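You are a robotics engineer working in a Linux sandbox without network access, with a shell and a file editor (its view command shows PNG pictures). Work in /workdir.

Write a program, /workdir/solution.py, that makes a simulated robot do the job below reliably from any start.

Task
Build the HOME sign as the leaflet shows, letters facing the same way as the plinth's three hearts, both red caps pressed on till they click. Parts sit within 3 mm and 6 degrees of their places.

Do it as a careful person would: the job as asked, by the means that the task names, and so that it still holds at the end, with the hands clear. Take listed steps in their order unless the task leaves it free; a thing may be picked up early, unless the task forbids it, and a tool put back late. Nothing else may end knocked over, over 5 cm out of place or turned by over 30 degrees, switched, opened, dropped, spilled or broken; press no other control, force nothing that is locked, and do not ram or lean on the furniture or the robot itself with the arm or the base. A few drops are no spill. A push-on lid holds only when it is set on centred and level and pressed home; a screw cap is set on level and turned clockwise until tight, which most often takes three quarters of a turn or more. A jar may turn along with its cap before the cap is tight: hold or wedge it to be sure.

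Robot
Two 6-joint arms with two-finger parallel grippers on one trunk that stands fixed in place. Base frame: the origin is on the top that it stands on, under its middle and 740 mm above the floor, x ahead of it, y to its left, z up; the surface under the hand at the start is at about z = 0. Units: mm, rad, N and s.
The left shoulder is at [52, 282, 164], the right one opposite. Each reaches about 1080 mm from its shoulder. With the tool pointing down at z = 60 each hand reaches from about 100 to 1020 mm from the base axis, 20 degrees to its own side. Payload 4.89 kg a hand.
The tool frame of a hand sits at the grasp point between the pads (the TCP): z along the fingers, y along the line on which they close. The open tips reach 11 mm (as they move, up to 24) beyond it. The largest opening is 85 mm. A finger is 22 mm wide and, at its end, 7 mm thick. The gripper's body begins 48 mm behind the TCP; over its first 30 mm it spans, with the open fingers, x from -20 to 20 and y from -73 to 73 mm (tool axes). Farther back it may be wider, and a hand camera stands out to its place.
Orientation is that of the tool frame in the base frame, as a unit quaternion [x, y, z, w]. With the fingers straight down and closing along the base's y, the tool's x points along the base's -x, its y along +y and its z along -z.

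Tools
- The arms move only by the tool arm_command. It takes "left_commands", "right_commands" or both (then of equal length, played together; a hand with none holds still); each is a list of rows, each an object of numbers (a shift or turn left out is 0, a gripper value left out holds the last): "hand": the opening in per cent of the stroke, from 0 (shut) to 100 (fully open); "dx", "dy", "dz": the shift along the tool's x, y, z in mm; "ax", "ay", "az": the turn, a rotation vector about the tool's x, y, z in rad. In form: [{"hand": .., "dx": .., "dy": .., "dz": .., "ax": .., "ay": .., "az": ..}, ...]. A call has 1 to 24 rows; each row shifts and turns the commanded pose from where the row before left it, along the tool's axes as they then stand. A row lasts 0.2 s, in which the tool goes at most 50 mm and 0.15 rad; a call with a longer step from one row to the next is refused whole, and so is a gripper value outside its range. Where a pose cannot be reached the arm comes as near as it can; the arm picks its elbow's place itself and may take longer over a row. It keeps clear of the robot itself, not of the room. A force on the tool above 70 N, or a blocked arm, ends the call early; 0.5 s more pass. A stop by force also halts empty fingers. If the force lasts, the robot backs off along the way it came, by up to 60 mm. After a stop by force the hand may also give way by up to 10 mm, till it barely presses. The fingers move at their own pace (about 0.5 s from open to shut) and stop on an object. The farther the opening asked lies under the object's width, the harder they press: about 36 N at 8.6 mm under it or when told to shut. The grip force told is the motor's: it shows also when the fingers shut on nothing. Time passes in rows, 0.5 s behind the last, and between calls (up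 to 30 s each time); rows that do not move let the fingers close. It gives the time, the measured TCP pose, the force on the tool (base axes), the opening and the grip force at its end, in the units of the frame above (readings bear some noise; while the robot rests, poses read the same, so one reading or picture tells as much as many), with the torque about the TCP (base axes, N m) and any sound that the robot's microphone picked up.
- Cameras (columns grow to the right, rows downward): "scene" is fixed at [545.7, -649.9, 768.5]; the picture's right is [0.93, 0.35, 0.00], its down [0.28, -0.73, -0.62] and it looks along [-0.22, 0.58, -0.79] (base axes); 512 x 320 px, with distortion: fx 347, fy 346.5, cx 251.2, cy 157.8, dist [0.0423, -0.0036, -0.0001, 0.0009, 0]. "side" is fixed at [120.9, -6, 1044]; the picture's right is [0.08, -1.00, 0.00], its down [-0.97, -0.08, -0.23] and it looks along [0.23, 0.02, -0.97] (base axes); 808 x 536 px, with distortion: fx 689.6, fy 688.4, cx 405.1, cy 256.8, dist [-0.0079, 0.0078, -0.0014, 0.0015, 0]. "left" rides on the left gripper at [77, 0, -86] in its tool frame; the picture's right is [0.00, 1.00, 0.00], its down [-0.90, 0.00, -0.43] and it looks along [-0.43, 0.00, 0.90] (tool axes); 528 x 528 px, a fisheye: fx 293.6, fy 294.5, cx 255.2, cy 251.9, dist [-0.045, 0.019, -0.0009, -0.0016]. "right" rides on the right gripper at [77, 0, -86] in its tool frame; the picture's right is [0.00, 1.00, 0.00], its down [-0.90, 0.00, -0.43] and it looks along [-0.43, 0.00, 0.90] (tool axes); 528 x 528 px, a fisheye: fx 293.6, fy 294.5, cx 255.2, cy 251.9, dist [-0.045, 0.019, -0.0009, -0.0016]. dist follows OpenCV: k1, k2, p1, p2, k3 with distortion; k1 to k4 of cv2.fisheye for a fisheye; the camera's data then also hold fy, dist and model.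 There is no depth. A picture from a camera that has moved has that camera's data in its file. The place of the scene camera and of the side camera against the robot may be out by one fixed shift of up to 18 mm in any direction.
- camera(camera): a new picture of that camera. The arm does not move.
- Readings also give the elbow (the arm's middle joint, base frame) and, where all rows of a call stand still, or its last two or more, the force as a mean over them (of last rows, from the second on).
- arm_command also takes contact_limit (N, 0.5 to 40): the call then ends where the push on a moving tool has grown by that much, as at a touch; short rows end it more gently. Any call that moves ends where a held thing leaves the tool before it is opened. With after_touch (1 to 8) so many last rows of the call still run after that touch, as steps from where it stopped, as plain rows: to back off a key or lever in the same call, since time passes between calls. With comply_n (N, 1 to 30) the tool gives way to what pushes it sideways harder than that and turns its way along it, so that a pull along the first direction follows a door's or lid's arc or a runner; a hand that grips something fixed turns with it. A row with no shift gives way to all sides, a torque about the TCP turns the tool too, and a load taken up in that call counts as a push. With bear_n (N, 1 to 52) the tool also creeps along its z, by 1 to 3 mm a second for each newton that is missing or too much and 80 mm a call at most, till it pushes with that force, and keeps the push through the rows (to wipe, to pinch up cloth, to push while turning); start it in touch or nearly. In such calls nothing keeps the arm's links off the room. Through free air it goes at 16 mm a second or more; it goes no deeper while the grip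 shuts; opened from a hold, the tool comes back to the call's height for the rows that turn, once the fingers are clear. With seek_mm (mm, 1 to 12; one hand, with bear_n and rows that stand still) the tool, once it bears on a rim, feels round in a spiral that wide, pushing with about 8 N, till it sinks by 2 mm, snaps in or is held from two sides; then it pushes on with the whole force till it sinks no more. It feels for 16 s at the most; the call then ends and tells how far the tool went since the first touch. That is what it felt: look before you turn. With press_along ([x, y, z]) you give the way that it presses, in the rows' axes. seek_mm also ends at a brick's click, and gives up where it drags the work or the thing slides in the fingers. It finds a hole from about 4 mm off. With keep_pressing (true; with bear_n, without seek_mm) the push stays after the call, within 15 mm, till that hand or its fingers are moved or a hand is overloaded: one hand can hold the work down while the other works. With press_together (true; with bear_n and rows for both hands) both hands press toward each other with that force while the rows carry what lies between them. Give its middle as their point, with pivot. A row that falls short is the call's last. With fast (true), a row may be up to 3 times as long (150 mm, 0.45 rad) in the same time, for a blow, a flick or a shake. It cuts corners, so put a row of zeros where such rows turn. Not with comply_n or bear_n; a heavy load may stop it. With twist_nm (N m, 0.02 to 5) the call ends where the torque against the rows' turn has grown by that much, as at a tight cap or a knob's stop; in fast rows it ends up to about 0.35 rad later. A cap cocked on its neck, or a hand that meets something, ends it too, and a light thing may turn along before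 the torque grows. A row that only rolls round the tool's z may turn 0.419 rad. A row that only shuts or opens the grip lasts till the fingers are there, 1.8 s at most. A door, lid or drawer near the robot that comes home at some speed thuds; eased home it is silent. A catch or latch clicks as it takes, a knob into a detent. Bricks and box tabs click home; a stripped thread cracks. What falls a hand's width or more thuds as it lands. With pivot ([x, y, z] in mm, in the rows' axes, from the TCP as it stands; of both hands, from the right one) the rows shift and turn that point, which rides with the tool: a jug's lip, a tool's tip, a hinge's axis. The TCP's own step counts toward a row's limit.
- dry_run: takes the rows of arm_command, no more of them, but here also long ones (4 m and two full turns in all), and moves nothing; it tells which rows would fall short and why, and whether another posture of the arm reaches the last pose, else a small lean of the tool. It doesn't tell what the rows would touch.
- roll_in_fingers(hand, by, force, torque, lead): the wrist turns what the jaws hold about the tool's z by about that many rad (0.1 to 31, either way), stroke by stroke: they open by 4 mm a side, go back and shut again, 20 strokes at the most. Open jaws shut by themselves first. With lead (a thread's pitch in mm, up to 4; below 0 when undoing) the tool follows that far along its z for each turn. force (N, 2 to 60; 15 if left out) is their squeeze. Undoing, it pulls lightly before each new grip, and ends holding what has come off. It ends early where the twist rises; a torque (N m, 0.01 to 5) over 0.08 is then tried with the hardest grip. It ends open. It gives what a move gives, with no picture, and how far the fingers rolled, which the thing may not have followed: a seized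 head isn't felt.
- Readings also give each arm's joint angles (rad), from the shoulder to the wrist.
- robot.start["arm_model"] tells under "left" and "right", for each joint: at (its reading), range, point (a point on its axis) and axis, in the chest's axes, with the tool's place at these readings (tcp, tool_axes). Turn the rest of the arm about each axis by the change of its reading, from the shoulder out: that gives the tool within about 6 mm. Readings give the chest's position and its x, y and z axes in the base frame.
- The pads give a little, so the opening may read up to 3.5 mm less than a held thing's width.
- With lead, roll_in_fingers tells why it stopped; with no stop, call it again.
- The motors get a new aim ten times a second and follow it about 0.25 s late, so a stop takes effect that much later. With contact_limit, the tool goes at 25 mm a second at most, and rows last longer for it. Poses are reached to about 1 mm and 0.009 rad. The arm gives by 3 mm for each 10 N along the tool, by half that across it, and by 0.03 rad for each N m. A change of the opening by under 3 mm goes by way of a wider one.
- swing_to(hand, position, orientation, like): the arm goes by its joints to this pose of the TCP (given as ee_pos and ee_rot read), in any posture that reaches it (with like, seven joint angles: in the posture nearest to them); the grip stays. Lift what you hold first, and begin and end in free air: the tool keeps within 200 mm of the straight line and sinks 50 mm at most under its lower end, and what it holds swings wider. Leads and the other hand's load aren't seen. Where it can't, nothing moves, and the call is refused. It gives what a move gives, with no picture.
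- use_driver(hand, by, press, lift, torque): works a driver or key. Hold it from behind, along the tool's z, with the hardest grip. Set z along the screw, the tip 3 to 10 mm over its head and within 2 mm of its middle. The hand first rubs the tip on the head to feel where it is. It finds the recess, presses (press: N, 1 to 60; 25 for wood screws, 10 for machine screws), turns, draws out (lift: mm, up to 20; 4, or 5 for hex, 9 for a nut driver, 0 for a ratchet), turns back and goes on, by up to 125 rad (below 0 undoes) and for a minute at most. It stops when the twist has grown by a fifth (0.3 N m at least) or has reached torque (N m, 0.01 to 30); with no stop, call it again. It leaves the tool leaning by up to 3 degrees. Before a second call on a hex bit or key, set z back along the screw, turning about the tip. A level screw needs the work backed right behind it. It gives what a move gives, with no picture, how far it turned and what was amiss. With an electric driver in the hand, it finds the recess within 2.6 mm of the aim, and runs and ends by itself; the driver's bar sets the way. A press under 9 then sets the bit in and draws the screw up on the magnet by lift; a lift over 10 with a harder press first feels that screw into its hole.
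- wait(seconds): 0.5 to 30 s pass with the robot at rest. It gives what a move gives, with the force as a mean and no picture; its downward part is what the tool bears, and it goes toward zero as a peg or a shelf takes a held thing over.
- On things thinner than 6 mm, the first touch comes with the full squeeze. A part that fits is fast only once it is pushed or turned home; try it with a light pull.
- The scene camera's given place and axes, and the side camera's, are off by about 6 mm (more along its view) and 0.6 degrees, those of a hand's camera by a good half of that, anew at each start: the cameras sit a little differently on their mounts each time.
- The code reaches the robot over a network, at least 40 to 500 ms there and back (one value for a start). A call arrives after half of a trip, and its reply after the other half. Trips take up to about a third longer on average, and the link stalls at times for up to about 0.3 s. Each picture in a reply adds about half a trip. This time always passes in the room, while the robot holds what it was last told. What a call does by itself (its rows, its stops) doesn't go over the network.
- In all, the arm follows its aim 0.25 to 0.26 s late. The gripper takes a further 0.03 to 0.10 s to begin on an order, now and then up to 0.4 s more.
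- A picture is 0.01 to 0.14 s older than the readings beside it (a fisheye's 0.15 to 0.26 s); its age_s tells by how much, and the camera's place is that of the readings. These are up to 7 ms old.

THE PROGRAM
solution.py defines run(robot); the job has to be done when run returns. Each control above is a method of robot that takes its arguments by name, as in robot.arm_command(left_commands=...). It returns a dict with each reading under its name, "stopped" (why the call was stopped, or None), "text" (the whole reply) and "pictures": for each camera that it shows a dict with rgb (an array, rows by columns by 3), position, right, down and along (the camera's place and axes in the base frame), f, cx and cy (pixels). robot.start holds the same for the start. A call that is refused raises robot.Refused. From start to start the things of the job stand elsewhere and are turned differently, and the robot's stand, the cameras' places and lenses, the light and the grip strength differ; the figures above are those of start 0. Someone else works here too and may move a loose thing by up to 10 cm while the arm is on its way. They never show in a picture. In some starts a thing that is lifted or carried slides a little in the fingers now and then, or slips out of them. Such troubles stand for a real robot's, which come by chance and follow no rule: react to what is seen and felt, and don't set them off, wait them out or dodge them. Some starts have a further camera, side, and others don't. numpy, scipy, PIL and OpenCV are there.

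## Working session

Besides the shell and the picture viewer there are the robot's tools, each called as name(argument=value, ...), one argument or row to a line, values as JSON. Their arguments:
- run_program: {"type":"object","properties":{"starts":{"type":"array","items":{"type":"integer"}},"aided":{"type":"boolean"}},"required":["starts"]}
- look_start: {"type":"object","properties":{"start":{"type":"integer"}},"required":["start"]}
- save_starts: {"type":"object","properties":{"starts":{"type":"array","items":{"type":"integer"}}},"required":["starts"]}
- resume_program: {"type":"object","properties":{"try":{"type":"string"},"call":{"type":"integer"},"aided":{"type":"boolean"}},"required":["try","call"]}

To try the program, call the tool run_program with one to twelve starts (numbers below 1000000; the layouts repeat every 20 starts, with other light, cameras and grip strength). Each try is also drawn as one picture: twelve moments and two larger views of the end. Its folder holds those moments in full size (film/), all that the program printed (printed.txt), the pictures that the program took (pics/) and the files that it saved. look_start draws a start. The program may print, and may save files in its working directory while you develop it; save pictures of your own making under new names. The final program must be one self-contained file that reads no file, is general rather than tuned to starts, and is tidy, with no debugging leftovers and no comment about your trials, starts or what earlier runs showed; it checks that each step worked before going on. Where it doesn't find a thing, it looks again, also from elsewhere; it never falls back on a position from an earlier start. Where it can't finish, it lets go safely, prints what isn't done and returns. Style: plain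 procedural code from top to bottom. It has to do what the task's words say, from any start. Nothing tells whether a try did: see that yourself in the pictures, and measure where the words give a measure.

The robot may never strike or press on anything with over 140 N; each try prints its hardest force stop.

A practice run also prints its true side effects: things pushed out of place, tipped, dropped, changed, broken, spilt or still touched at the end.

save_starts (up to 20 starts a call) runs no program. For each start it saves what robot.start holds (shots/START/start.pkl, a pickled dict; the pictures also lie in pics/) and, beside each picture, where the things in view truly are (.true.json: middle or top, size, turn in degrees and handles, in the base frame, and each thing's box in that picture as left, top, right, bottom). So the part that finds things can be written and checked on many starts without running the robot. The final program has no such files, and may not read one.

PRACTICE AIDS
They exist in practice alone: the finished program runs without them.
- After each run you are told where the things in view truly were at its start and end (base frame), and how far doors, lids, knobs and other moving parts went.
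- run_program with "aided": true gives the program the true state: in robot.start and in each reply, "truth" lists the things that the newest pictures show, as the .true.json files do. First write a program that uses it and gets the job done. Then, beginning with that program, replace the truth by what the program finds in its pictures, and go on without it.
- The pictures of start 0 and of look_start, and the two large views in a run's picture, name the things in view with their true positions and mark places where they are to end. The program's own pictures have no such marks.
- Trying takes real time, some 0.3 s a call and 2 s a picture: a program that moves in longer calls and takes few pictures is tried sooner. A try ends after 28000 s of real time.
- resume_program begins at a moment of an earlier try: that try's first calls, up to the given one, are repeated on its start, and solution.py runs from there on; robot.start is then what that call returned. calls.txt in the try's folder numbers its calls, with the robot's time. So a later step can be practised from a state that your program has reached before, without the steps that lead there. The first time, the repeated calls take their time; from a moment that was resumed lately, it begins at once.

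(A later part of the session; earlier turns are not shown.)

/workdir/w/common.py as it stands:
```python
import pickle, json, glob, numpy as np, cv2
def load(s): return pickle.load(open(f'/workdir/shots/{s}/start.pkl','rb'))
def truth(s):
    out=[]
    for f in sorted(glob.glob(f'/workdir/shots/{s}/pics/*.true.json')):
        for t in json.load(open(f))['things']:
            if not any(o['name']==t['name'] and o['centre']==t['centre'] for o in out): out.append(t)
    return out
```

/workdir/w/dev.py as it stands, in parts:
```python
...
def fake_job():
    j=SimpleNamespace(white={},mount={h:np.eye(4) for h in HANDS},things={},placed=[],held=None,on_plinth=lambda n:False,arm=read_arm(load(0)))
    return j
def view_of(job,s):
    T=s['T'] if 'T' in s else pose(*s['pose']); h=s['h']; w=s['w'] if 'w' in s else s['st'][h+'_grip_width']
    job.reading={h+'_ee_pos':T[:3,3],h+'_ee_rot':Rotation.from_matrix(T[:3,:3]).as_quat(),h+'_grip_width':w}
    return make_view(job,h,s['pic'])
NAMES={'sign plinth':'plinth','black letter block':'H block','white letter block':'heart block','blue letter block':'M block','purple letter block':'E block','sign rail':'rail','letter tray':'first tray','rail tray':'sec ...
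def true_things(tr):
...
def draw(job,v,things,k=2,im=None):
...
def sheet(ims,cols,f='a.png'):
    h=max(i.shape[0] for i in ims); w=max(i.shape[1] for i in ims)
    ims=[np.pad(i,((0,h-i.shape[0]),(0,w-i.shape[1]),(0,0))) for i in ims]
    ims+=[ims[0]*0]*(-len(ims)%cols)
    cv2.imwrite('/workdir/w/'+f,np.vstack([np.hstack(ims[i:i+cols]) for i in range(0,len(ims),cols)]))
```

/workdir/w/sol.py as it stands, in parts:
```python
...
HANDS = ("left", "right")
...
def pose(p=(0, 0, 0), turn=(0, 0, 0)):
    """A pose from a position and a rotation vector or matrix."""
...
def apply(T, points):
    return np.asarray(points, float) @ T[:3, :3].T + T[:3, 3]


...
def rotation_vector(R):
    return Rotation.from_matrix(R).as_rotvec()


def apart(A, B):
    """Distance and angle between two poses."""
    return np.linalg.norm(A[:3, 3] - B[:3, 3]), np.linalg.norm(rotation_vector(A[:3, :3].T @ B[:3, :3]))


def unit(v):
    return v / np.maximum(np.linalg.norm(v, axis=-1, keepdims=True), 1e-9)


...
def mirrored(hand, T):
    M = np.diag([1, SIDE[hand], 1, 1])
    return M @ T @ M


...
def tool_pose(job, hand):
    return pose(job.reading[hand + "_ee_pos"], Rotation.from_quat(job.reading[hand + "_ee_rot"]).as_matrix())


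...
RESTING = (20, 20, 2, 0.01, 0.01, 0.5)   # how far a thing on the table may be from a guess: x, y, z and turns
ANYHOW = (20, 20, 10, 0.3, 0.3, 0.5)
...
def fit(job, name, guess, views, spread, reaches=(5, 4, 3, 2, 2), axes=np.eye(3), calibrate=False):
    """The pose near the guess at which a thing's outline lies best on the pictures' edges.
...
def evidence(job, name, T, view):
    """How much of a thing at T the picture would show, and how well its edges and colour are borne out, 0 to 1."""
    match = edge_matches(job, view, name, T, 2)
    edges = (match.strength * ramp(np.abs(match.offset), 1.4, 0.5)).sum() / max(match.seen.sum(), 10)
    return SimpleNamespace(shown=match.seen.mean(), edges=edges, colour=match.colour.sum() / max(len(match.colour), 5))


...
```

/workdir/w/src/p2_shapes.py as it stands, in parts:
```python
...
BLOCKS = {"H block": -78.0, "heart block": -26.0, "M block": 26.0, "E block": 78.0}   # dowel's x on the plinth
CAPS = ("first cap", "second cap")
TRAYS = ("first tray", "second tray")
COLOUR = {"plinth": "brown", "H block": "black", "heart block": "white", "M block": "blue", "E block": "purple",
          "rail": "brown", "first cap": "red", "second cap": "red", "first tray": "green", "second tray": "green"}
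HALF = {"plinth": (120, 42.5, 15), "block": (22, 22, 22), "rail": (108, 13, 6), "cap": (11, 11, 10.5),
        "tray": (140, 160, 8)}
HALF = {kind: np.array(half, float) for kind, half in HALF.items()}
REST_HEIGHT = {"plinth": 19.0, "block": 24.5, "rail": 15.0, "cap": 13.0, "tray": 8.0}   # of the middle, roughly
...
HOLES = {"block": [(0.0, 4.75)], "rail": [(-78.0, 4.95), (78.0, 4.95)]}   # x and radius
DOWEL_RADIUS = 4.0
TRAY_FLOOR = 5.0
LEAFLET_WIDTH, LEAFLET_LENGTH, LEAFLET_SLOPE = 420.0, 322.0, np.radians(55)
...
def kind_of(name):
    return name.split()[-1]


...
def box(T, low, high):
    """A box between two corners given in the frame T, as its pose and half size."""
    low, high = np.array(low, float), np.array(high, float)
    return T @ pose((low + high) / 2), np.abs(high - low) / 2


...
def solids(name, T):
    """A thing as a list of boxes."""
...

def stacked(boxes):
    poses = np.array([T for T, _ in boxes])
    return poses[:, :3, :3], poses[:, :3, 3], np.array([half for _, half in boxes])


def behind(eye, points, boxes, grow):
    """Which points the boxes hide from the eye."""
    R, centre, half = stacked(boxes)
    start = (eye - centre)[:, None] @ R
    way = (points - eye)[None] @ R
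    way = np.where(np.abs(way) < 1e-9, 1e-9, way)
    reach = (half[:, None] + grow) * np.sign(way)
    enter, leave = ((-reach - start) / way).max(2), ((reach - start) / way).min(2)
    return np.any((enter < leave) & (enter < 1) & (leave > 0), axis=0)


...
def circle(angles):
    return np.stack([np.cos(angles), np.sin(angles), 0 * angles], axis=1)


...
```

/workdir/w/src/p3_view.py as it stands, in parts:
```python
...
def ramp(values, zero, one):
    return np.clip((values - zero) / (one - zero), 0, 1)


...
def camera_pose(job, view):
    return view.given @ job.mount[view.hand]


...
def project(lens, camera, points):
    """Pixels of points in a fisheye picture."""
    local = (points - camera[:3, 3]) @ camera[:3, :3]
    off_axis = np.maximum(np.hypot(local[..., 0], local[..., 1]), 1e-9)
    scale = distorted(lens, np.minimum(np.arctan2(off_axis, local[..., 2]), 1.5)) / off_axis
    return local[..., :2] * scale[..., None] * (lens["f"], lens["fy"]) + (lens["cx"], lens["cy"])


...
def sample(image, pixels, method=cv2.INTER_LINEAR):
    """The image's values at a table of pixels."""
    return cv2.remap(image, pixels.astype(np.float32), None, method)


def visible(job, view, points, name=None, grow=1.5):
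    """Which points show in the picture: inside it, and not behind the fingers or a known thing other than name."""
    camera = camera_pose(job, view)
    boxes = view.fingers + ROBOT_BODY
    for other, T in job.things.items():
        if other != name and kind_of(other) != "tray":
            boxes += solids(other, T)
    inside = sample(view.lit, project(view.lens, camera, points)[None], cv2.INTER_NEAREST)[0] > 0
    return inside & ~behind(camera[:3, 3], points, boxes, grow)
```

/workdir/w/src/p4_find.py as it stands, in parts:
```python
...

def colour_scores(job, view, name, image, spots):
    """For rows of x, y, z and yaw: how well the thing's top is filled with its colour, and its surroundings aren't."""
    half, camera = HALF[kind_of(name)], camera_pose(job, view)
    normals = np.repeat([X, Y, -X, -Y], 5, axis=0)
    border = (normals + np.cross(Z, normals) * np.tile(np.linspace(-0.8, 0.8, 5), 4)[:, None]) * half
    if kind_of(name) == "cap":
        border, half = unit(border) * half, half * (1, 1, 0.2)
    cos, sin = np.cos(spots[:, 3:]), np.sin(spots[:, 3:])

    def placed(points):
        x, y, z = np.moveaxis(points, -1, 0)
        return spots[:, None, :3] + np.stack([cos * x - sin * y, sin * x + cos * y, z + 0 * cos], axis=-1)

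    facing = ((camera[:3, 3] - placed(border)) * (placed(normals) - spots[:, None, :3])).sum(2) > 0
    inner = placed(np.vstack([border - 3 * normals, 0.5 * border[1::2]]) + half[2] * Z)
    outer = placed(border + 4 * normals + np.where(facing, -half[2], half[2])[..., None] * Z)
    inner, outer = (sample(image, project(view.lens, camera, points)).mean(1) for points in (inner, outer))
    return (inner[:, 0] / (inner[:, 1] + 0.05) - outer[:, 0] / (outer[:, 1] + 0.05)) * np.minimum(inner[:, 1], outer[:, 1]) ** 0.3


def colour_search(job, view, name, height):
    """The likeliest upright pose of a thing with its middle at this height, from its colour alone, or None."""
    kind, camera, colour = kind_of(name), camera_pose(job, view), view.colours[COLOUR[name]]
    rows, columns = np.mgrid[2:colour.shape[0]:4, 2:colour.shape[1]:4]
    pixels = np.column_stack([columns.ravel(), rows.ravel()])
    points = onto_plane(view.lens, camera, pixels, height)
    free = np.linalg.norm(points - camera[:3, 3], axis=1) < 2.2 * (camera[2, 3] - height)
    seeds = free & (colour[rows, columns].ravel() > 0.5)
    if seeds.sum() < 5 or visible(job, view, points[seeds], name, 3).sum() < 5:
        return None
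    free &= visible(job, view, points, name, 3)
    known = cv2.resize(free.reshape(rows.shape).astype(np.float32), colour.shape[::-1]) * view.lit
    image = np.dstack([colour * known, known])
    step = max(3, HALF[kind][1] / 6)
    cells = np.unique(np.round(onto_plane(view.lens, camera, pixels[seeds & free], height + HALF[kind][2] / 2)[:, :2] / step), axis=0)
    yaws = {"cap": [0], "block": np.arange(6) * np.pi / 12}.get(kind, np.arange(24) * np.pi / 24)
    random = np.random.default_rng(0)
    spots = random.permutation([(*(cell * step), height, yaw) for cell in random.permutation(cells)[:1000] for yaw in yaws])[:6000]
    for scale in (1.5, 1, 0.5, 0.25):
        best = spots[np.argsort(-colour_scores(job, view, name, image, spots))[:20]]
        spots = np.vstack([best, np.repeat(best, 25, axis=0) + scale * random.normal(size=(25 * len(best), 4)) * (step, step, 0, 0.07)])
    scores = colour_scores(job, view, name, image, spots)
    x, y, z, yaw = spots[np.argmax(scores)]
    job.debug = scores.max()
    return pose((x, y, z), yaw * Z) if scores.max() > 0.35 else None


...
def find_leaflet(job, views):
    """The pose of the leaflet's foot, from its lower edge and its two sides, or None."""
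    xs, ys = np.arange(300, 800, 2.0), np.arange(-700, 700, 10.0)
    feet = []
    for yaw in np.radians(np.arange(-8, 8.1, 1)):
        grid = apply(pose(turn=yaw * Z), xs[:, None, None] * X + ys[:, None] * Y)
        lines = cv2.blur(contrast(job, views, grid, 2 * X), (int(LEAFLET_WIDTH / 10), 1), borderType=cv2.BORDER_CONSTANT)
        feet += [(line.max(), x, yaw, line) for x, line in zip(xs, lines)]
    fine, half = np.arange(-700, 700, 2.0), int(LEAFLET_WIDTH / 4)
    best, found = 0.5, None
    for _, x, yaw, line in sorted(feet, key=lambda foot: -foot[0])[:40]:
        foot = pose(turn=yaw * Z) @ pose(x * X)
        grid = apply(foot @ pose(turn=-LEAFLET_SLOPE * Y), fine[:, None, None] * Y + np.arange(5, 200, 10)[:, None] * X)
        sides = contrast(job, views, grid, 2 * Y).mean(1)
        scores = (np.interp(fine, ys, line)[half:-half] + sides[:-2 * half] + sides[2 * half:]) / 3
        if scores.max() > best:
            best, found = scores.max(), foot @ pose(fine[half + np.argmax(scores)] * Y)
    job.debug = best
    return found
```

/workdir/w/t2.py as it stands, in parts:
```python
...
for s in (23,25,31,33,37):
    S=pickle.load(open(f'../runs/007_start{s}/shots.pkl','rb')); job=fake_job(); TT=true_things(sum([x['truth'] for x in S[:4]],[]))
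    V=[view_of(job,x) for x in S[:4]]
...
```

```bash
cd /workdir/w; cat > t3.py <<'E'
from dev import *
ims=[]
def face_patch(job,v,T,k=4):
    g=(np.arange(44*k)+.5)/k-22
    P=np.stack(np.broadcast_arrays(g[None,:],-22.3,-g[:,None]),-1)
    return sample(v.rgb,project(v.lens,camera_pose(job,v),apply(T,P)))
for s in (23,25,31,33,37):
    S=pickle.load(open(f'../runs/007_start{s}/shots.pkl','rb')); job=fake_job(); TT=true_things(sum([x['truth'] for x in S[:4]],[]))
    V=[view_of(job,x) for x in S]; job.things=dict(TT)
    for h in HANDS:
        W=[v for v,x in zip(V,S) if x['h']==h and x['tag']=='sign plinth']
        if not W: continue
        t=time.time(); F=fit(job,'plinth',TT['plinth'],W,RESTING,reaches=(9,7,5,4,3,2,2),calibrate=True)
        print(s,h,len(W),'plinth',F[:3,3],np.degrees(rotation_vector(F[:3,:3])),TT['plinth'][:3,3],'mount',job.mount[h][:3,3],1000*rotation_vector(job.mount[h][:3,:3]),[round(float(evidence(job,'plinth',F,v).edges),2) for v in W],round(time.time()-t,2))
    for tn,n in NAMES.items():
        W=[v for v,x in zip(V,S) if x['tag']==tn]
        if not W or n=='plinth': continue
        F=fit(job,n,TT[n],W,ANYHOW); job.things[n]=F
        print('   ',n,F[:3,3]-TT[n][:3,3],np.degrees(rotation_vector(TT[n][:3,:3].T@F[:3,:3])),[(round(float(e.edges),2),round(float(e.colour),2)) for e in [evidence(job,n,F,v) for v in W]])
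        if 'block' in n:
            v=max(V,key=lambda v:-unit(camera_pose(job,v)[:3,3]-F[:3,3])@F[:3,1]/np.linalg.norm(camera_pose(job,v)[:3,3]-F[:3,3])*(evidence(job,n,F,v).shown>.9))
            im=np.clip(face_patch(job,v,F)[...,::-1]*1.3,0,255).astype(np.uint8); cv2.putText(im,'%.2f'%(-unit(camera_pose(job,v)[:3,3]-F[:3,3])@F[:3,1]),(2,12),0,.4,(0,255,0)); ims.append(im)
sheet(ims,8)
E
python3 t3.py
```

```text
23 left 4 plinth [223.21 -92.68  20.82] [-0.11  0.12 -4.21] [224. -92.  19.] mount [-1.83 -1.41  5.37] [-4.55  1.    1.68] [0.76, 0.91, 0.85, 0.89] 0.25
23 right 4 plinth [223.19 -93.04  17.65] [-0.05  0.02 -4.44] [224. -92.  19.] mount [-1.86  0.91 -3.07] [-6.05  4.04  1.79] [0.87, 0.93, 0.83, 0.92] 0.24
    H block [-0.48 -0.39  1.86] [ 0.16 -0.54  0.23] [(0.94, 0.92), (0.81, 0.69)]
    heart block [-0.84 -0.21  1.96] [-0.46 -0.53  0.39] [(0.98, 0.54), (0.86, 0.43)]
    M block [-0.33 -0.07  1.9 ] [-0.09 -0.05 -0.03] [(0.99, 1.0), (0.95, 1.0)]
    E block [-0.6  -0.64  1.99] [-0.28 -0.34 -0.42] [(0.96, 0.99), (0.91, 0.73)]
    rail [-0.23 -0.65 -0.87] [10.44  2.36 -0.58] [(0.75, 1.0), (0.96, 0.99)]
25 right 3 plinth [ 278.38 -146.84   18.59] [-0.02 -0.1  23.76] [ 277. -147.   19.] mount [-0.35 -0.08 -0.94] [-0.26  3.25  0.04] [0.9, 0.96, 0.77] 0.14
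    H block [-1.62 -3.46 -4.31] [-0.52 -0.67 -0.11] [(0.96, 0.86), (0.35, 0.37)]
    heart block [-2.24 -2.04 -3.43] [-0.    0.03  0.65] [(0.96, 0.61), (0.41, 0.19)]
    M block [-1.78 -0.68  1.97] [ 1.15 -2.82  0.05] [(0.67, 0.78), (0.29, 0.15)]
    E block [-2.12 -1.02 -0.68] [0.04 0.97 1.01] [(0.88, 0.99), (0.25, 0.25)]
    rail [ 0.44  0.94 -0.72] [-8.12 -0.03 -0.07] [(0.76, 0.94), (0.75, 0.97)]
31 left 4 plinth [ 145.61 -219.64   17.15] [  0.08  -0.02 141.29] [ 145. -220.   19.] mount [ 3.92  1.98 -3.69] [-1.77 -3.23 -4.85] [0.8, 0.91, 0.89, 0.93] 0.2
31 right 4 plinth [ 145.81 -219.35   17.27] [  0.1   -0.04 141.34] [ 145. -220.   19.] mount [ 0.47  1.24 -4.49] [-3.48  1.28 -0.56] [0.79, 0.87, 0.88, 0.95] 0.21
    H block [-0.06 -0.13 -1.58] [-0.21 -0.27  0.15] [(1.0, 0.89), (0.97, 0.94)]
    heart block [ 0.03 -0.38 -1.14] [0.08 0.51 0.56] [(0.96, 0.52), (0.88, 0.55)]
    M block [ 0.83  0.06 -1.14] [-0.42  0.41  0.05] [(0.92, 0.79), (0.99, 1.0)]
    E block [ 0.06 -0.32 -1.4 ] [-0.34  0.28  0.67] [(0.89, 0.85), (0.99, 1.0)]
    rail [ 0.16  0.73 -1.9 ] [3.74 3.37 0.59] [(0.96, 0.96), (0.98, 0.97)]
33 left 4 plinth [ 376.17 -133.3    17.58] [  0.08   0.24 153.06] [ 376. -133.   19.] mount [ 2.71 -2.   -6.93] [ 1.21 -3.8  -3.16] [0.82, 0.95, 0.91, 0.91] 0.21
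33 right 4 plinth [ 376.33 -133.31   18.86] [ -0.02   0.06 152.72] [ 376. -133.   19.] mount [-0.84 -0.52 -0.39] [0.55 1.97 1.05] [0.84, 0.93, 0.85, 0.9] 0.29
    H block [ 0.09 -0.25 -2.01] [-0.12  0.06  0.85] [(0.98, 0.81), (1.0, 0.94)]
    heart block [ 0.35  0.05 -1.45] [-0.37 -0.1   0.31] [(0.95, 0.68), (0.93, 0.55)]
    M block [-0.21 -0.44 -1.87] [-0.06 -0.16 -0.02] [(0.91, 1.0), (0.94, 0.92)]
    E block [-0.53  0.11 -1.83] [ 0.07  0.13 -0.19] [(0.88, 0.9), (1.0, 1.0)]
    rail [ 0.49  0.1  -0.36] [-9.63 -2.21 -0.89] [(0.99, 0.94), (0.97, 0.94)]
37 right 4 plinth [ 242.45 -173.17   18.08] [  0.17   0.02 179.81] [ 243. -173.   19.] mount [ 1.7   1.79 -0.92] [-3.1   1.95  1.24] [0.94, 0.87, 0.94, 0.82] 0.22
    H block [ 0.44  0.63 -2.03] [-0.16 -0.2   0.2 ] [(1.0, 0.87), (0.38, 0.45)]
    heart block [-0.1   1.3  -2.75] [-2.27  0.28 -1.86] [(0.82, 0.53), (0.47, 0.31)]
    M block [ 0.44  0.91 -4.36] [ 1.66  0.2  -0.33] [(0.67, 1.0), (0.31, 0.55)]
    E block [-0.02  0.73 -4.24] [ 1.15  0.13 -0.27] [(0.75, 1.0), (0.38, 0.8)]
    rail [-1.57  0.18 -0.71] [ 1.75  1.13 -0.27] [(0.78, 0.92), (0.31, 0.72)]
```

View /workdir/w/a.png

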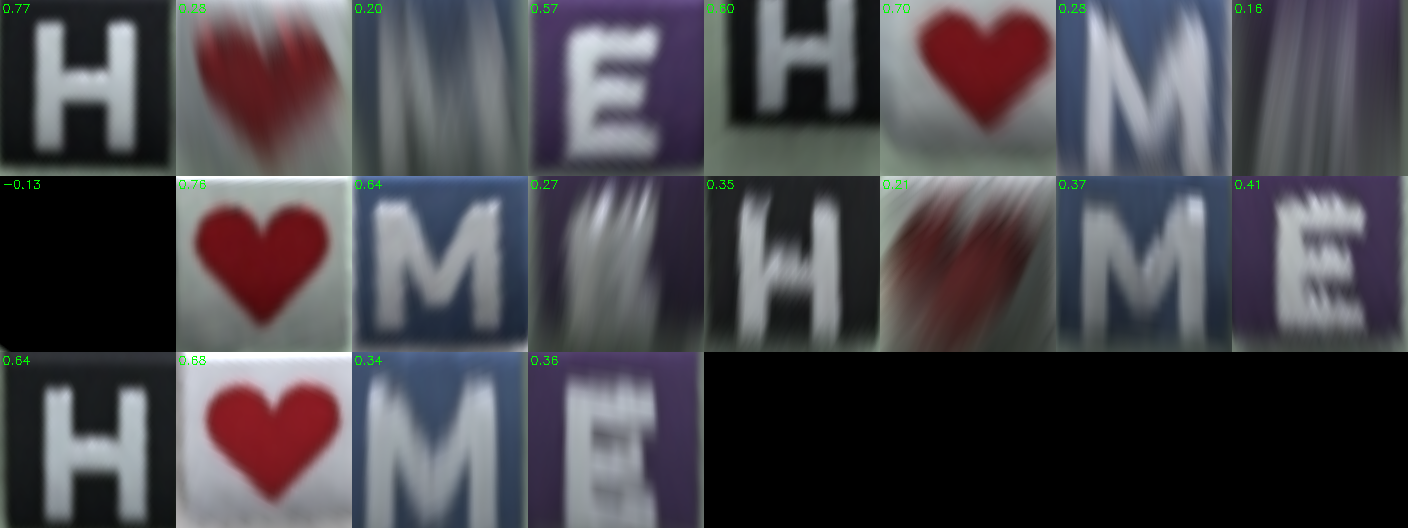

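```bash
cd /workdir/w; python3 - <<'E'
f='src/p2_shapes.py'; s=open(f).read()
s=s.replace('''DOWEL_RADIUS = 4.0
''','''STROKES = {"H block": (6.5, [[(-9, -14), (-9, 14)], [(9, -14), (9, 14)], [(-9, 0), (9, 0)]]),   # pen width, lines
           "heart block": (16, [[(-8, 6), (0, -5), (8, 6)]]),
           "M block": (6.5, [[(-12, -14), (-12, 13), (0, -6), (12, 13), (12, -14)]]),
           "E block": (6.5, [[(8, 13), (-9, 13), (-9, -13), (8, -13)], [(-9, 0), (7, 0)]]),
           "plinth": (8, [[(x - 3.5, 2.5), (x, -2.5), (x + 3.5, 2.5)] for x in (-26, 0, 26)])}
DOWEL_RADIUS = 4.0
''')
s=s.replace('''CAPS = ("first cap", "second cap")
''','''CAPS = ("first cap", "second cap")
PARTS = (*BLOCKS, "rail", *CAPS)
''')
s=s.replace('''def stacked(boxes):''','''def arm_solids(arm, hand, q):
    """Upper arm, forearm and wrist as boxes."""
    upper = pose(arm.base, -q[0] * Z) @ pose(turn=q[1] * Y)
    fore = upper @ pose(arm.upper * Z, q[2] * Y)
    wrist = fore @ pose(arm.fore * Z, -q[3] * Y)
    boxes = [box(upper, (-60, -200, -40), (60, -75, arm.upper + 60)), box(fore, (-55, -75, -60), (55, 55, arm.fore + 45)),
             box(wrist, (-50, -arm.offset - 45, -50), (arm.wrist + 45, 0, 50))]
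    return [(mirrored(hand, T), half) for T, half in boxes]


def stacked(boxes):''')
s=s.replace('''def behind(eye''','''def extent(boxes):
    """The lowest and the highest x, y and z of the boxes."""
    R, centre, half = stacked(boxes)
    reach = (np.abs(R) @ half[:, :, None])[:, :, 0]
    return (centre - reach).min(0), (centre + reach).max(0)


def behind(eye''')
open(f,'w').write(s)
f='src/p3_view.py'; s=open(f).read()
s=s.replace("for other, T in job.things.items():","for other, T in places(job).items():")
s=s.replace('''def visible(''','''def places(job):
    """The poses of all things whose place is known: lying about, seated on the plinth or held."""
    known = dict(job.things)
    if "plinth" in known:
        known.update({name: known["plinth"] @ T for name, T in job.seated.items()})
    if job.held:
        known[job.held] = tool_pose(job, job.hand) @ job.grip
    return known


def visible(''')
open(f,'w').write(s)
f='src/p4_find.py'; s=open(f).read()
s=s.replace("    job.debug = scores.max()\n","").replace("    job.debug = best\n","")
s=s.replace('''def colour_scores(''','''def merit(job, name, T, views):
    found = [evidence(job, name, T, view) for view in views]
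    return np.average([e.edges + 0.5 * e.colour for e in found], weights=[e.shown + 0.01 for e in found])


def fit_any_tilt(job, name, guess, views):
    """Like fit, for a thing that may lean on something or have fallen over."""
    kind = kind_of(name)
    ahead = max(guess[:3, 0], guess[:3, 1] * 0.5, key=lambda axis: np.hypot(axis[0], axis[1]))
    level = pose(guess[:3, 3], np.arctan2(ahead[1], ahead[0]) * Z)
    tilts = {"block": [0.35 * X, 0.35 * Y, -0.35 * X, -0.35 * Y],
             "rail": [a * X + b * Y for a in (-0.4, 0, 0.4, np.pi / 2) for b in (-0.12, 0, 0.12)],
             "cap": [*(np.pi / 2 * circle(np.arange(8) * np.pi / 4)), np.pi * X]}.get(kind, [])
    flat = fit(job, name, level, views, RESTING, (7, 5, 3, 2, 2))
    starts = [guess, flat] + [flat @ pose(turn=tilt) for tilt in tilts]
    options = [fit(job, name, start, views, ANYHOW, (7, 5, 4, 3, 2, 2)) for start in starts]
    best = max(options, key=lambda T: merit(job, name, T, views))
    if merit(job, name, flat, views) > merit(job, name, best, views) - 0.03:
        best = flat
    return best, min(evidence(job, name, best, view).edges for view in views)


def marking(name, points):
    """Where letter, hearts and holes make a thing's faces lighter (+1) or darker (-1)."""
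    half, (pen, lines) = HALF[kind_of(name)], STROKES[name]
    flat, drawn = points[:, [0, 2]], np.zeros(len(points))
    for line in lines:
        for a, b in zip(np.array(line), np.array(line)[1:]):
            nearest = a + np.clip((flat - a) @ (b - a) / ((b - a) @ (b - a)), 0, 1)[:, None] * (b - a)
            drawn = np.maximum(drawn, ramp(np.linalg.norm(flat - nearest, axis=1), pen / 2 + 1.5, pen / 2 - 1.5))
    drawn *= (points[:, 1] < 0.5 - half[1]) * (-1 if COLOUR[name] == "white" else 1)
    return drawn - (name in BLOCKS) * (np.abs(points[:, 2]) > half[2] - 0.5) * ramp(np.hypot(points[:, 0], points[:, 1]), 6, 3.5)


def read_faces(job, name, T, views):
    """The pose turned so that the letter, or the hearts, stand upright on its -y face; and how clear that is."""
    half = HALF[kind_of(name)]
    turns = Rotation.create_group("O" if name in BLOCKS else "C2").as_matrix()
    costs = np.array([4.0 * (T[2, :3] @ turn[:, 2] < 0.7) for turn in turns])
    for view, axis, sign in itertools.product(views, range(3) if name in BLOCKS else [1], (-1, 1)):
        camera = camera_pose(job, view)
        steps = [[sign * half[i]] if i == axis else np.arange(4 - min(half[i], 44), min(half[i], 44) - 3, 2) for i in range(3)]
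        points = np.array(list(itertools.product(*steps)))
        facing = sign * unit(camera[:3, 3] - apply(T, points.mean(0))) @ T[:3, axis]
        points = points[visible(job, view, apply(T, points), name)]
        if facing < 0.25 or len(points) < 150:
            continue
        shade = np.log(sample(view.rgb, project(view.lens, camera, apply(T, points))[None])[0].min(1) + 15)
        shade = np.clip(shade - shade.mean(), -0.4, 0.4)
        costs += [4 * (facing - 0.15) * len(points) * np.var(shade - 0.5 * marking(name, points @ turn)) for turn in turns]
    best = turns[np.argmin(costs)]
    alike = [best] + [best @ np.diag([-1, 1, -1])] * (name == "H block")
    others = [cost for cost, turn in zip(costs, turns) if not any(np.allclose(turn, same) for same in alike)]
    return T @ pose(turn=best), min(others) - costs.min()


def colour_scores(''')
s+='''

def search(job, view, name):
    """The pose of a thing anywhere in the picture, on the table or on top of something, or None."""
    kind = kind_of(name)
    for rise in (0, 32, 76) if name in PARTS and name not in job.things else (0,):
        guess = colour_search(job, view, name, REST_HEIGHT[kind] + rise)
        if guess is not None:
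            T = fit(job, name, guess, [view], RESTING)
            if name in PARTS and evidence(job, name, T, view).edges < 0.7:
                T = fit_any_tilt(job, name, T, [view])[0]
            found = evidence(job, name, T, view)
            if found.shown > 0.5 and found.edges > 0.62 and found.colour > 0.15:
                return T
    return None


def take_stock(job, view):
    """Brings the known places up to date: finds what is missing or has moved, and forgets what is gone."""
    for name in ("plinth", *TRAYS, *PARTS):
        if name == job.held or name in job.seated:
            continue
        old = job.things.get(name)
        if old is not None:
            before = evidence(job, name, old, view)
            if before.shown > 0.3 and before.edges > 0.6:
                continue
            T = fit(job, name, old, [view], RESTING, (9, 6, 4, 3, 2, 2))
            now = evidence(job, name, T, view)
            if now.shown > 0.5 and now.edges > 0.7 and now.colour > 0.15:
                job.things[name] = T
                continue
            if name in TRAYS or max(before.colour, now.colour) > 0.3:
                continue
        T = search(job, view, name)
        twin = job.things.get(TRAYS[0]) if name == TRAYS[1] else None
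        if T is not None and (twin is None or apart(T, twin)[0] > 200):
            job.things[name] = T
            job.studied.discard(name)
        elif old is not None and before.shown > 0.8 and before.edges < 0.4 and before.colour < 0.1:
            del job.things[name]
            job.studied.discard(name)
'''
open(f,'w').write(s)
s=open('dev.py').read()
s=s.replace("things={},placed=[],held=None,on_plinth=lambda n:False,","things={},seated={},held=None,studied=set(),hand=None,")
open('dev.py','w').write(s)
E
cat > t4.py <<'E'
from dev import *
for s in (23,31,33):
    S=pickle.load(open(f'../runs/007_start{s}/shots.pkl','rb')); job=fake_job(); TT=true_things(sum([x['truth'] for x in S[:4]],[]))
    V=[view_of(job,x) for x in S]; job.things=dict(TT)
    for h in HANDS:
        W=[v for v,x in zip(V,S) if x['h']==h and x['tag']=='sign plinth']
        F=fit(job,'plinth',TT['plinth'],W,(20,20,.2,.002,.002,.5),reaches=(9,7,5,4,3,2,2),calibrate=True)
        R,m=read_faces(job,'plinth',F,W); print(s,'hearts',round(apart(R,TT['plinth'])[1],2),m,[round(read_faces(job,'plinth',F,[v])[1],1) for v in W])
    for tn,n in list(NAMES.items())+[('red dowel cap','first cap')]:
        W=[v for v,x in zip(V,S) if x['tag']==tn]
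        if not W or n=='plinth': continue
        t=time.time(); F,e=fit_any_tilt(job,n,TT[n],W); t=time.time()-t
        o=''
        if 'block' in n:
            R,m=read_faces(job,n,F,W); o=(round(apart(R,TT[n])[1],2),m)
        print('   ',n,F[:3,3]-TT[n][:3,3],np.degrees(rotation_vector(TT[n][:3,:3].T@F[:3,:3])),round(e,2),o,round(t,2))
    job.things={'leaflet':TT['leaflet']}
    t=time.time()
    for i,v in enumerate(V):
        old=dict(job.things); take_stock(job,v)
        for n in set(old)|set(job.things):
            if n not in job.things: print('     view',i,'lost',n)
            elif n not in old or old[n] is not job.things[n]:
                err=min(np.linalg.norm(job.things[n][:3,3]-TT[m][:3,3]) for m in TT if m!='leaflet' and COLOUR[m]==COLOUR[n] and kind_of(m)==kind_of(n))
                if err>4: print('     view',i,'set',n,round(err,1))
    print('  missing',set(TT)-set(job.things),'per view %.2f s'%((time.time()-t)/len(V)))
E
python3 t4.py
```

```text
23 hearts 0.0 0.0 [np.float64(0.0), np.float64(0.0), np.float64(0.0), np.float64(0.0)]
23 hearts 0.01 0.0 [np.float64(0.0), np.float64(0.0), np.float64(0.0), np.float64(0.0)]
    H block [-0.51 -0.32  0.06] [ 0.16 -0.22  0.22] 0.83 (np.float64(3.14), np.float64(0.0)) 0.46
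    heart block [-0.88 -0.22  0.21] [-0.29 -0.39  0.39] 0.86 (np.float64(0.01), np.float64(2.6645352591003757e-15)) 0.52
    M block [-0.34 -0.09  0.12] [-0.07 -0.03 -0.08] 0.95 (np.float64(3.14), np.float64(0.0)) 0.46
    E block [-0.58 -0.59  0.22] [-0.09 -0.16 -0.41] 0.91 (np.float64(3.13), np.float64(0.0)) 0.43
    rail [-0.3  -0.43  0.23] [ 9.19  2.6  -0.68] 0.77  1.02
    first cap [-1.   -1.38  0.29] [ 0.07 -0.   -2.05] 1.0  0.62
     view 0 set first tray 6.6
     view 0 set E block 4.6
     view 0 set H block 6.2
     view 1 set second tray 7.7
     view 1 set H block 6.0
     view 2 set rail 1041.6
     view 2 set H block 4.2
     view 6 set first tray 8.7
     view 10 set H block 4.2
     view 10 set first tray 4.9
     view 13 set first tray 6.6
     view 15 set first tray 5.5
     view 20 set second tray 7.5
     view 20 set first cap 4.8
  missing set() per view 1.46 s
31 hearts 0.01 0.0 [np.float64(0.0), np.float64(0.0), np.float64(0.0), np.float64(0.0)]
31 hearts 0.01 0.0 [np.float64(0.0), np.float64(0.0), np.float64(0.0), np.float64(0.0)]
    H block [-0.08 -0.17  0.22] [-0.14 -0.14  0.11] 0.97 (np.float64(3.14), np.float64(0.0)) 0.46
    heart block [ 0.01 -0.38  0.64] [0.05 0.37 0.55] 0.87 (np.float64(0.01), np.float64(13.635554230021977)) 0.39
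    M block [0.81 0.05 0.66] [-0.3   0.33  0.05] 0.92 (np.float64(0.01), np.float64(3.552713678800501e-15)) 0.41
    E block [ 0.04 -0.35  0.4 ] [-0.22  0.2   0.69] 0.9 (np.float64(0.01), np.float64(3.552713678800501e-15)) 0.41
    rail [ 0.23  0.73 -0.1 ] [3.04 3.24 0.63] 0.96  1.03
    first cap [ 0.78  0.84 -0.28] [-0.   -0.07  0.27] 1.0  0.38
     view 0 set first cap 252.5
     view 0 set second cap 301.8
     view 0 set H block 4.7
     view 1 set rail 4.2
     view 1 set plinth 7.7
     view 2 set first tray 7.9
     view 3 set H block 5.2
     view 8 set first tray 5.5
     view 11 set first tray 5.9
     view 13 set first tray 6.9
     view 14 set first tray 6.5
     view 15 set rail 805.6
     view 15 set first tray 6.2
     view 20 set second tray 4.2
     view 21 set first cap 4.2
     view 23 set second cap 4.4
  missing set() per view 1.33 s
33 hearts 0.0 0.0 [np.float64(0.0), np.float64(0.0), np.float64(0.0), np.float64(0.0)]
33 hearts 0.0 0.0 [np.float64(0.0), np.float64(0.0), np.float64(0.0), np.float64(0.0)]
    H block [ 0.09 -0.29 -0.61] [-0.11  0.05  0.74] 0.98 (np.float64(0.01), np.float64(12.385147521141388)) 0.48
    heart block [ 0.35  0.   -0.07] [-0.27 -0.05  0.28] 0.93 (np.float64(3.14), np.float64(0.0)) 0.48
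    M block [-0.23 -0.47 -0.47] [-0.02 -0.12 -0.04] 0.9 (np.float64(0.0), np.float64(10.632731764202157)) 0.45
    E block [-0.54  0.09 -0.46] [ 0.04  0.07 -0.19] 0.88 (np.float64(0.0), np.float64(3.552713678800501e-15)) 0.45
    rail [ 0.51  0.02 -0.24] [-8.72 -2.19 -0.86] 0.97  0.96
    first cap [0.25 0.07 0.02] [ 0.01  0.01 -3.82] 1.0  0.43
     view 0 set first tray 11.7
     view 1 set second tray 11.8
     view 2 set heart block 4.0
     view 3 set heart block 7.1
     view 3 set first tray 12.8
     view 8 set first tray 12.6
     view 11 set first tray 10.2
     view 19 set second tray 13.8
     view 21 set second tray 13.1
  missing set() per view 0.79 s
```

```bash
cd /workdir/w; cat > t5.py <<'E'
from dev import *
ims=[]
for s,idx in ((31,(0,15)),(33,(0,3)),(23,(2,))):
    S=pickle.load(open(f'../runs/007_start{s}/shots.pkl','rb')); job=fake_job(); TT=true_things(sum([x['truth'] for x in S[:4]],[]))
    V=[view_of(job,x) for x in S]; job.things=dict(TT)
    for h in HANDS:
        W=[v for v,x in zip(V,S) if x['h']==h and x['tag']=='sign plinth']
        F=fit(job,'plinth',TT['plinth'],W,(20,20,.2,.002,.002,.5),reaches=(9,7,5,4,3,2,2),calibrate=True)
    job.things={'leaflet':TT['leaflet']}
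    for i,v in enumerate(V[:max(idx)+1]):
        take_stock(job,v)
        if i in idx:
            ims.append(draw(job,v,job.things,k=1.25))
            print(s,i,{n:(job.things[n][:3,3],TT[n][:3,3]) for n in job.things if 'tray' in n or 'cap' in n or n=='rail'})
sheet(ims,3)
print([t for t in truth(13) if 'tray' in t['name']])
E
python3 t5.py
```

```text
31 0 {'first cap': (array([446.72,  44.27,  43.22]), array([ 341., -324.,   10.])), 'second cap': (array([432.8 ,  85.82,  86.06]), array([ 445., -206.,   10.]))}
31 15 {'first cap': (array([ 342.15, -322.8 ,   10.58]), array([ 341., -324.,   10.])), 'second cap': (array([ 445.75, -205.91,    9.45]), array([ 445., -206.,   10.])), 'rail': (array([-68.72, 209.02,  19.01]), array([ 342., -484.,   19.])), 'first tray': (array([340.48,  99.82,   2.9 ]), array([337.,  99.,   8.]))}
33 0 {'first tray': (array([339.81, 230.51,  -2.83]), array([339., 235.,   8.]))}
33 3 {'first tray': (array([341.63, 241.5 ,  -2.76]), array([339., 235.,   8.])), 'second tray': (array([ 359.63, -392.05,   -3.73]), array([ 359., -393.,    8.])), 'rail': (array([ 411.01, -366.75,   15.43]), array([ 411., -365.,   18.])), 'first cap': (array([ 210.78, -132.09,   12.15]), array([ 209., -134.,   10.])), 'second cap': (array([ 180.19, -398.7 ,   12.77]), array([ 179., -399.,   10.]))}
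23 2 {'first tray': (array([356.12, 167.16,   1.52]), array([357., 166.,   8.])), 'second tray': (array([ 350.24, -429.37,    0.82]), array([ 349., -427.,    8.])), 'rail': (array([648.45, 620.79,  13.09]), array([ 327., -370.,   18.])), 'first cap': (array([ 199.96, -520.7 ,   13.01]), array([ 315., -198.,   10.])), 'second cap': (array([ 315.05, -198.86,   11.86]), array([ 201., -519.,   15.]))}
[{'name': 'rail tray', 'centre': [359.0, -393.0, 8.0], 'size': [280.0, 320.0, 16.0], 'yaw': -92.0, 'tilt': 0, 'foot_top_z': [0.0, 16.0]}]
```

View /workdir/w/a.png

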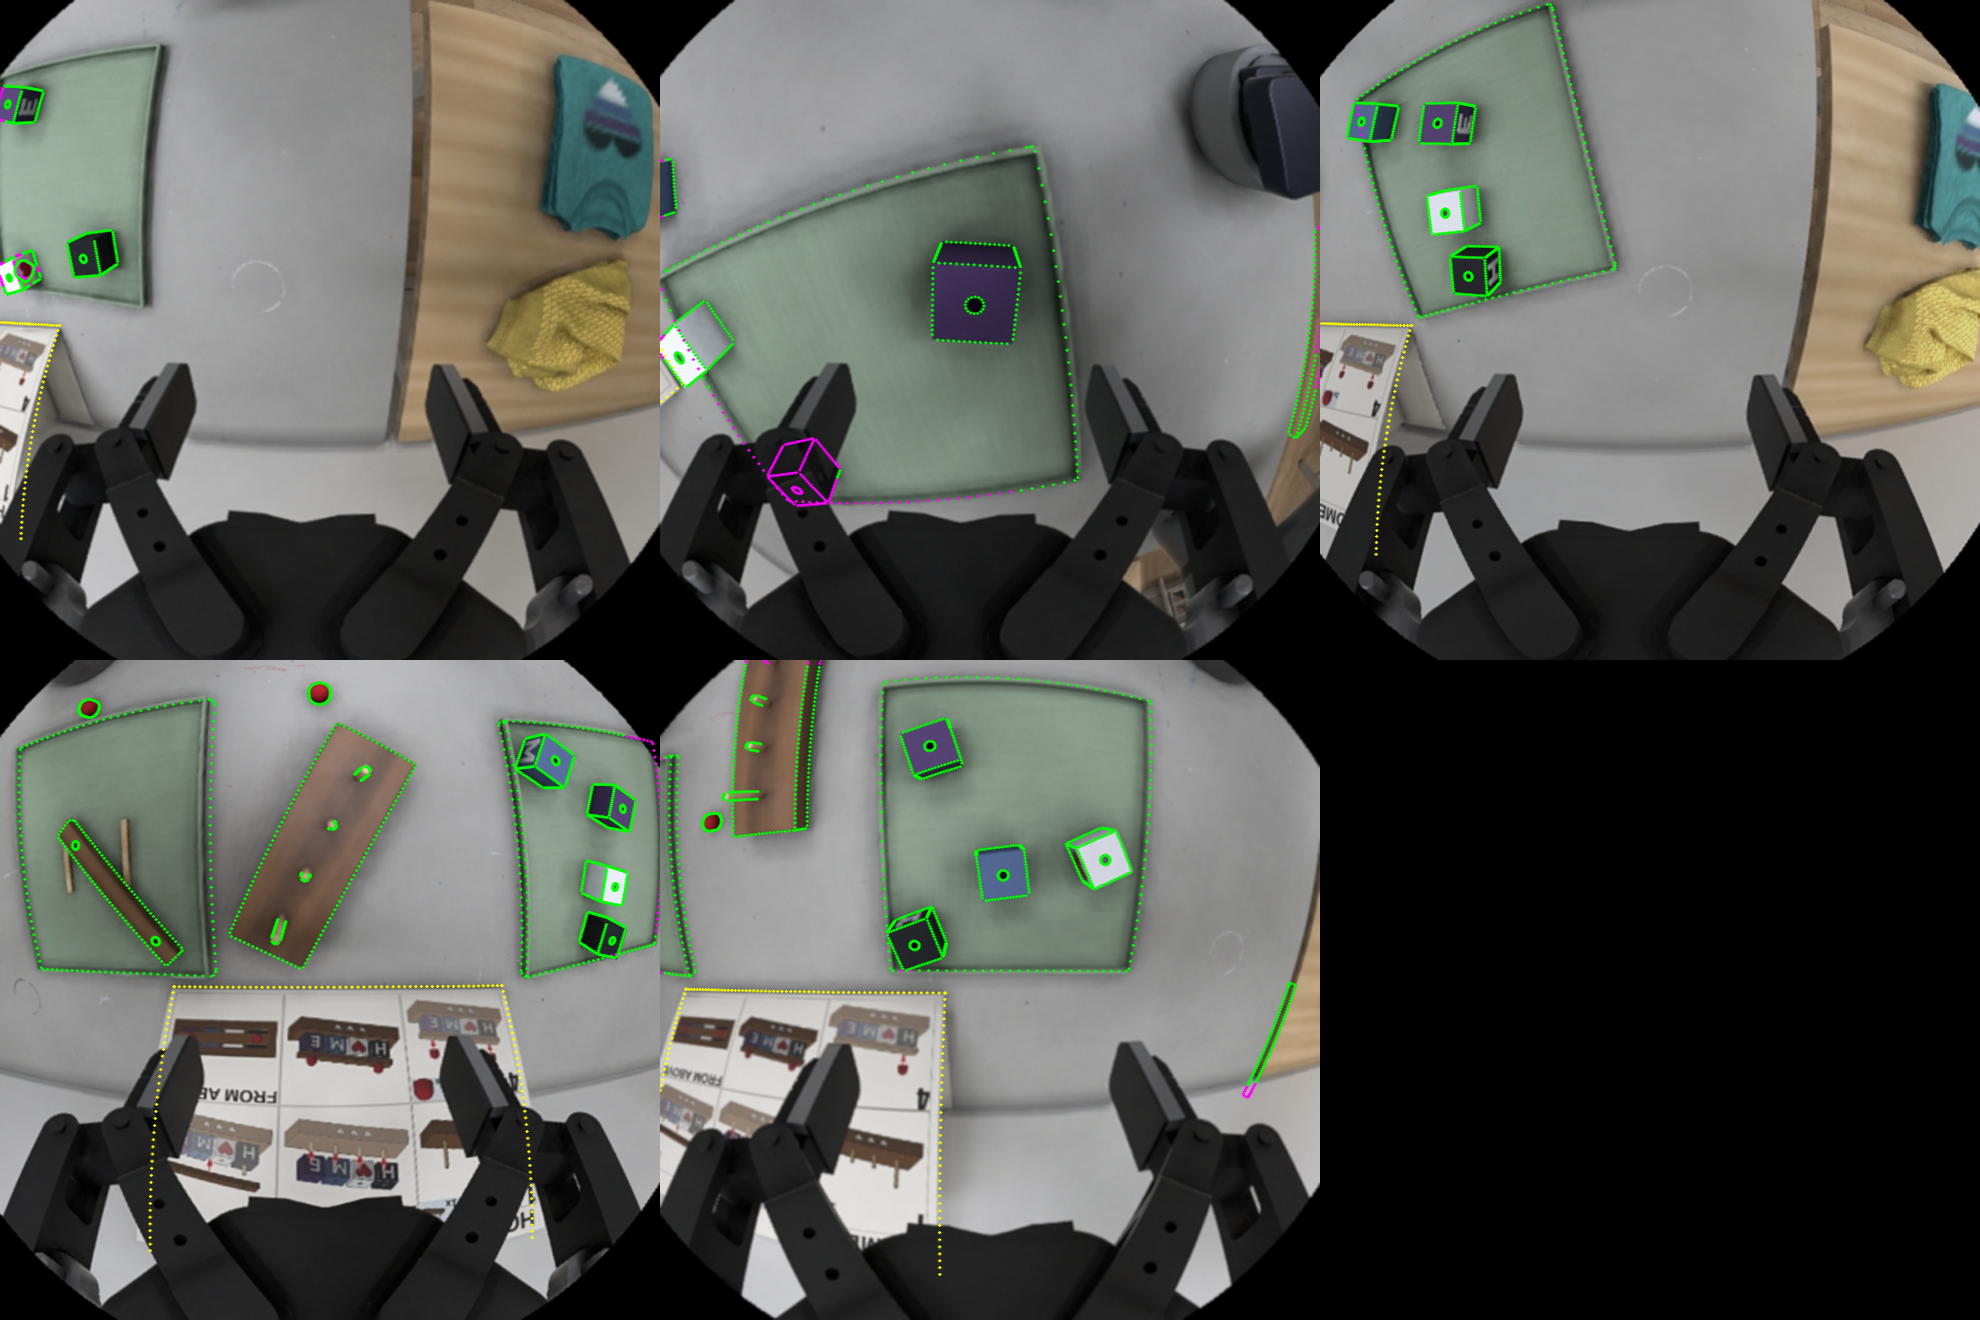

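```bash
cd /workdir/w; cat > t6.py <<'E'
from dev import *
ims=[]
for s,idx,tn in ((31,(15,),'first tray'),(33,(20,21),'second tray'),(23,(20,),'second tray')):
    S=pickle.load(open(f'../runs/007_start{s}/shots.pkl','rb')); job=fake_job(); TT=true_things(sum([x['truth'] for x in S[:4]],[]))
    V=[view_of(job,x) for x in S]; job.things=dict(TT)
    for h in HANDS:
        W=[v for v,x in zip(V,S) if x['h']==h and x['tag']=='sign plinth']
        F=fit(job,'plinth',TT['plinth'],W,(20,20,.05,.002,.002,.5),reaches=(9,7,5,4,3,2,2),calibrate=True)
    for i in idx:
        ims.append(draw(job,V[i],{'boxes':solids(tn,TT[tn])},k=1.8)[:720])
sheet(ims,2)
E
python3 t6.py
```

```text
(no output)
```

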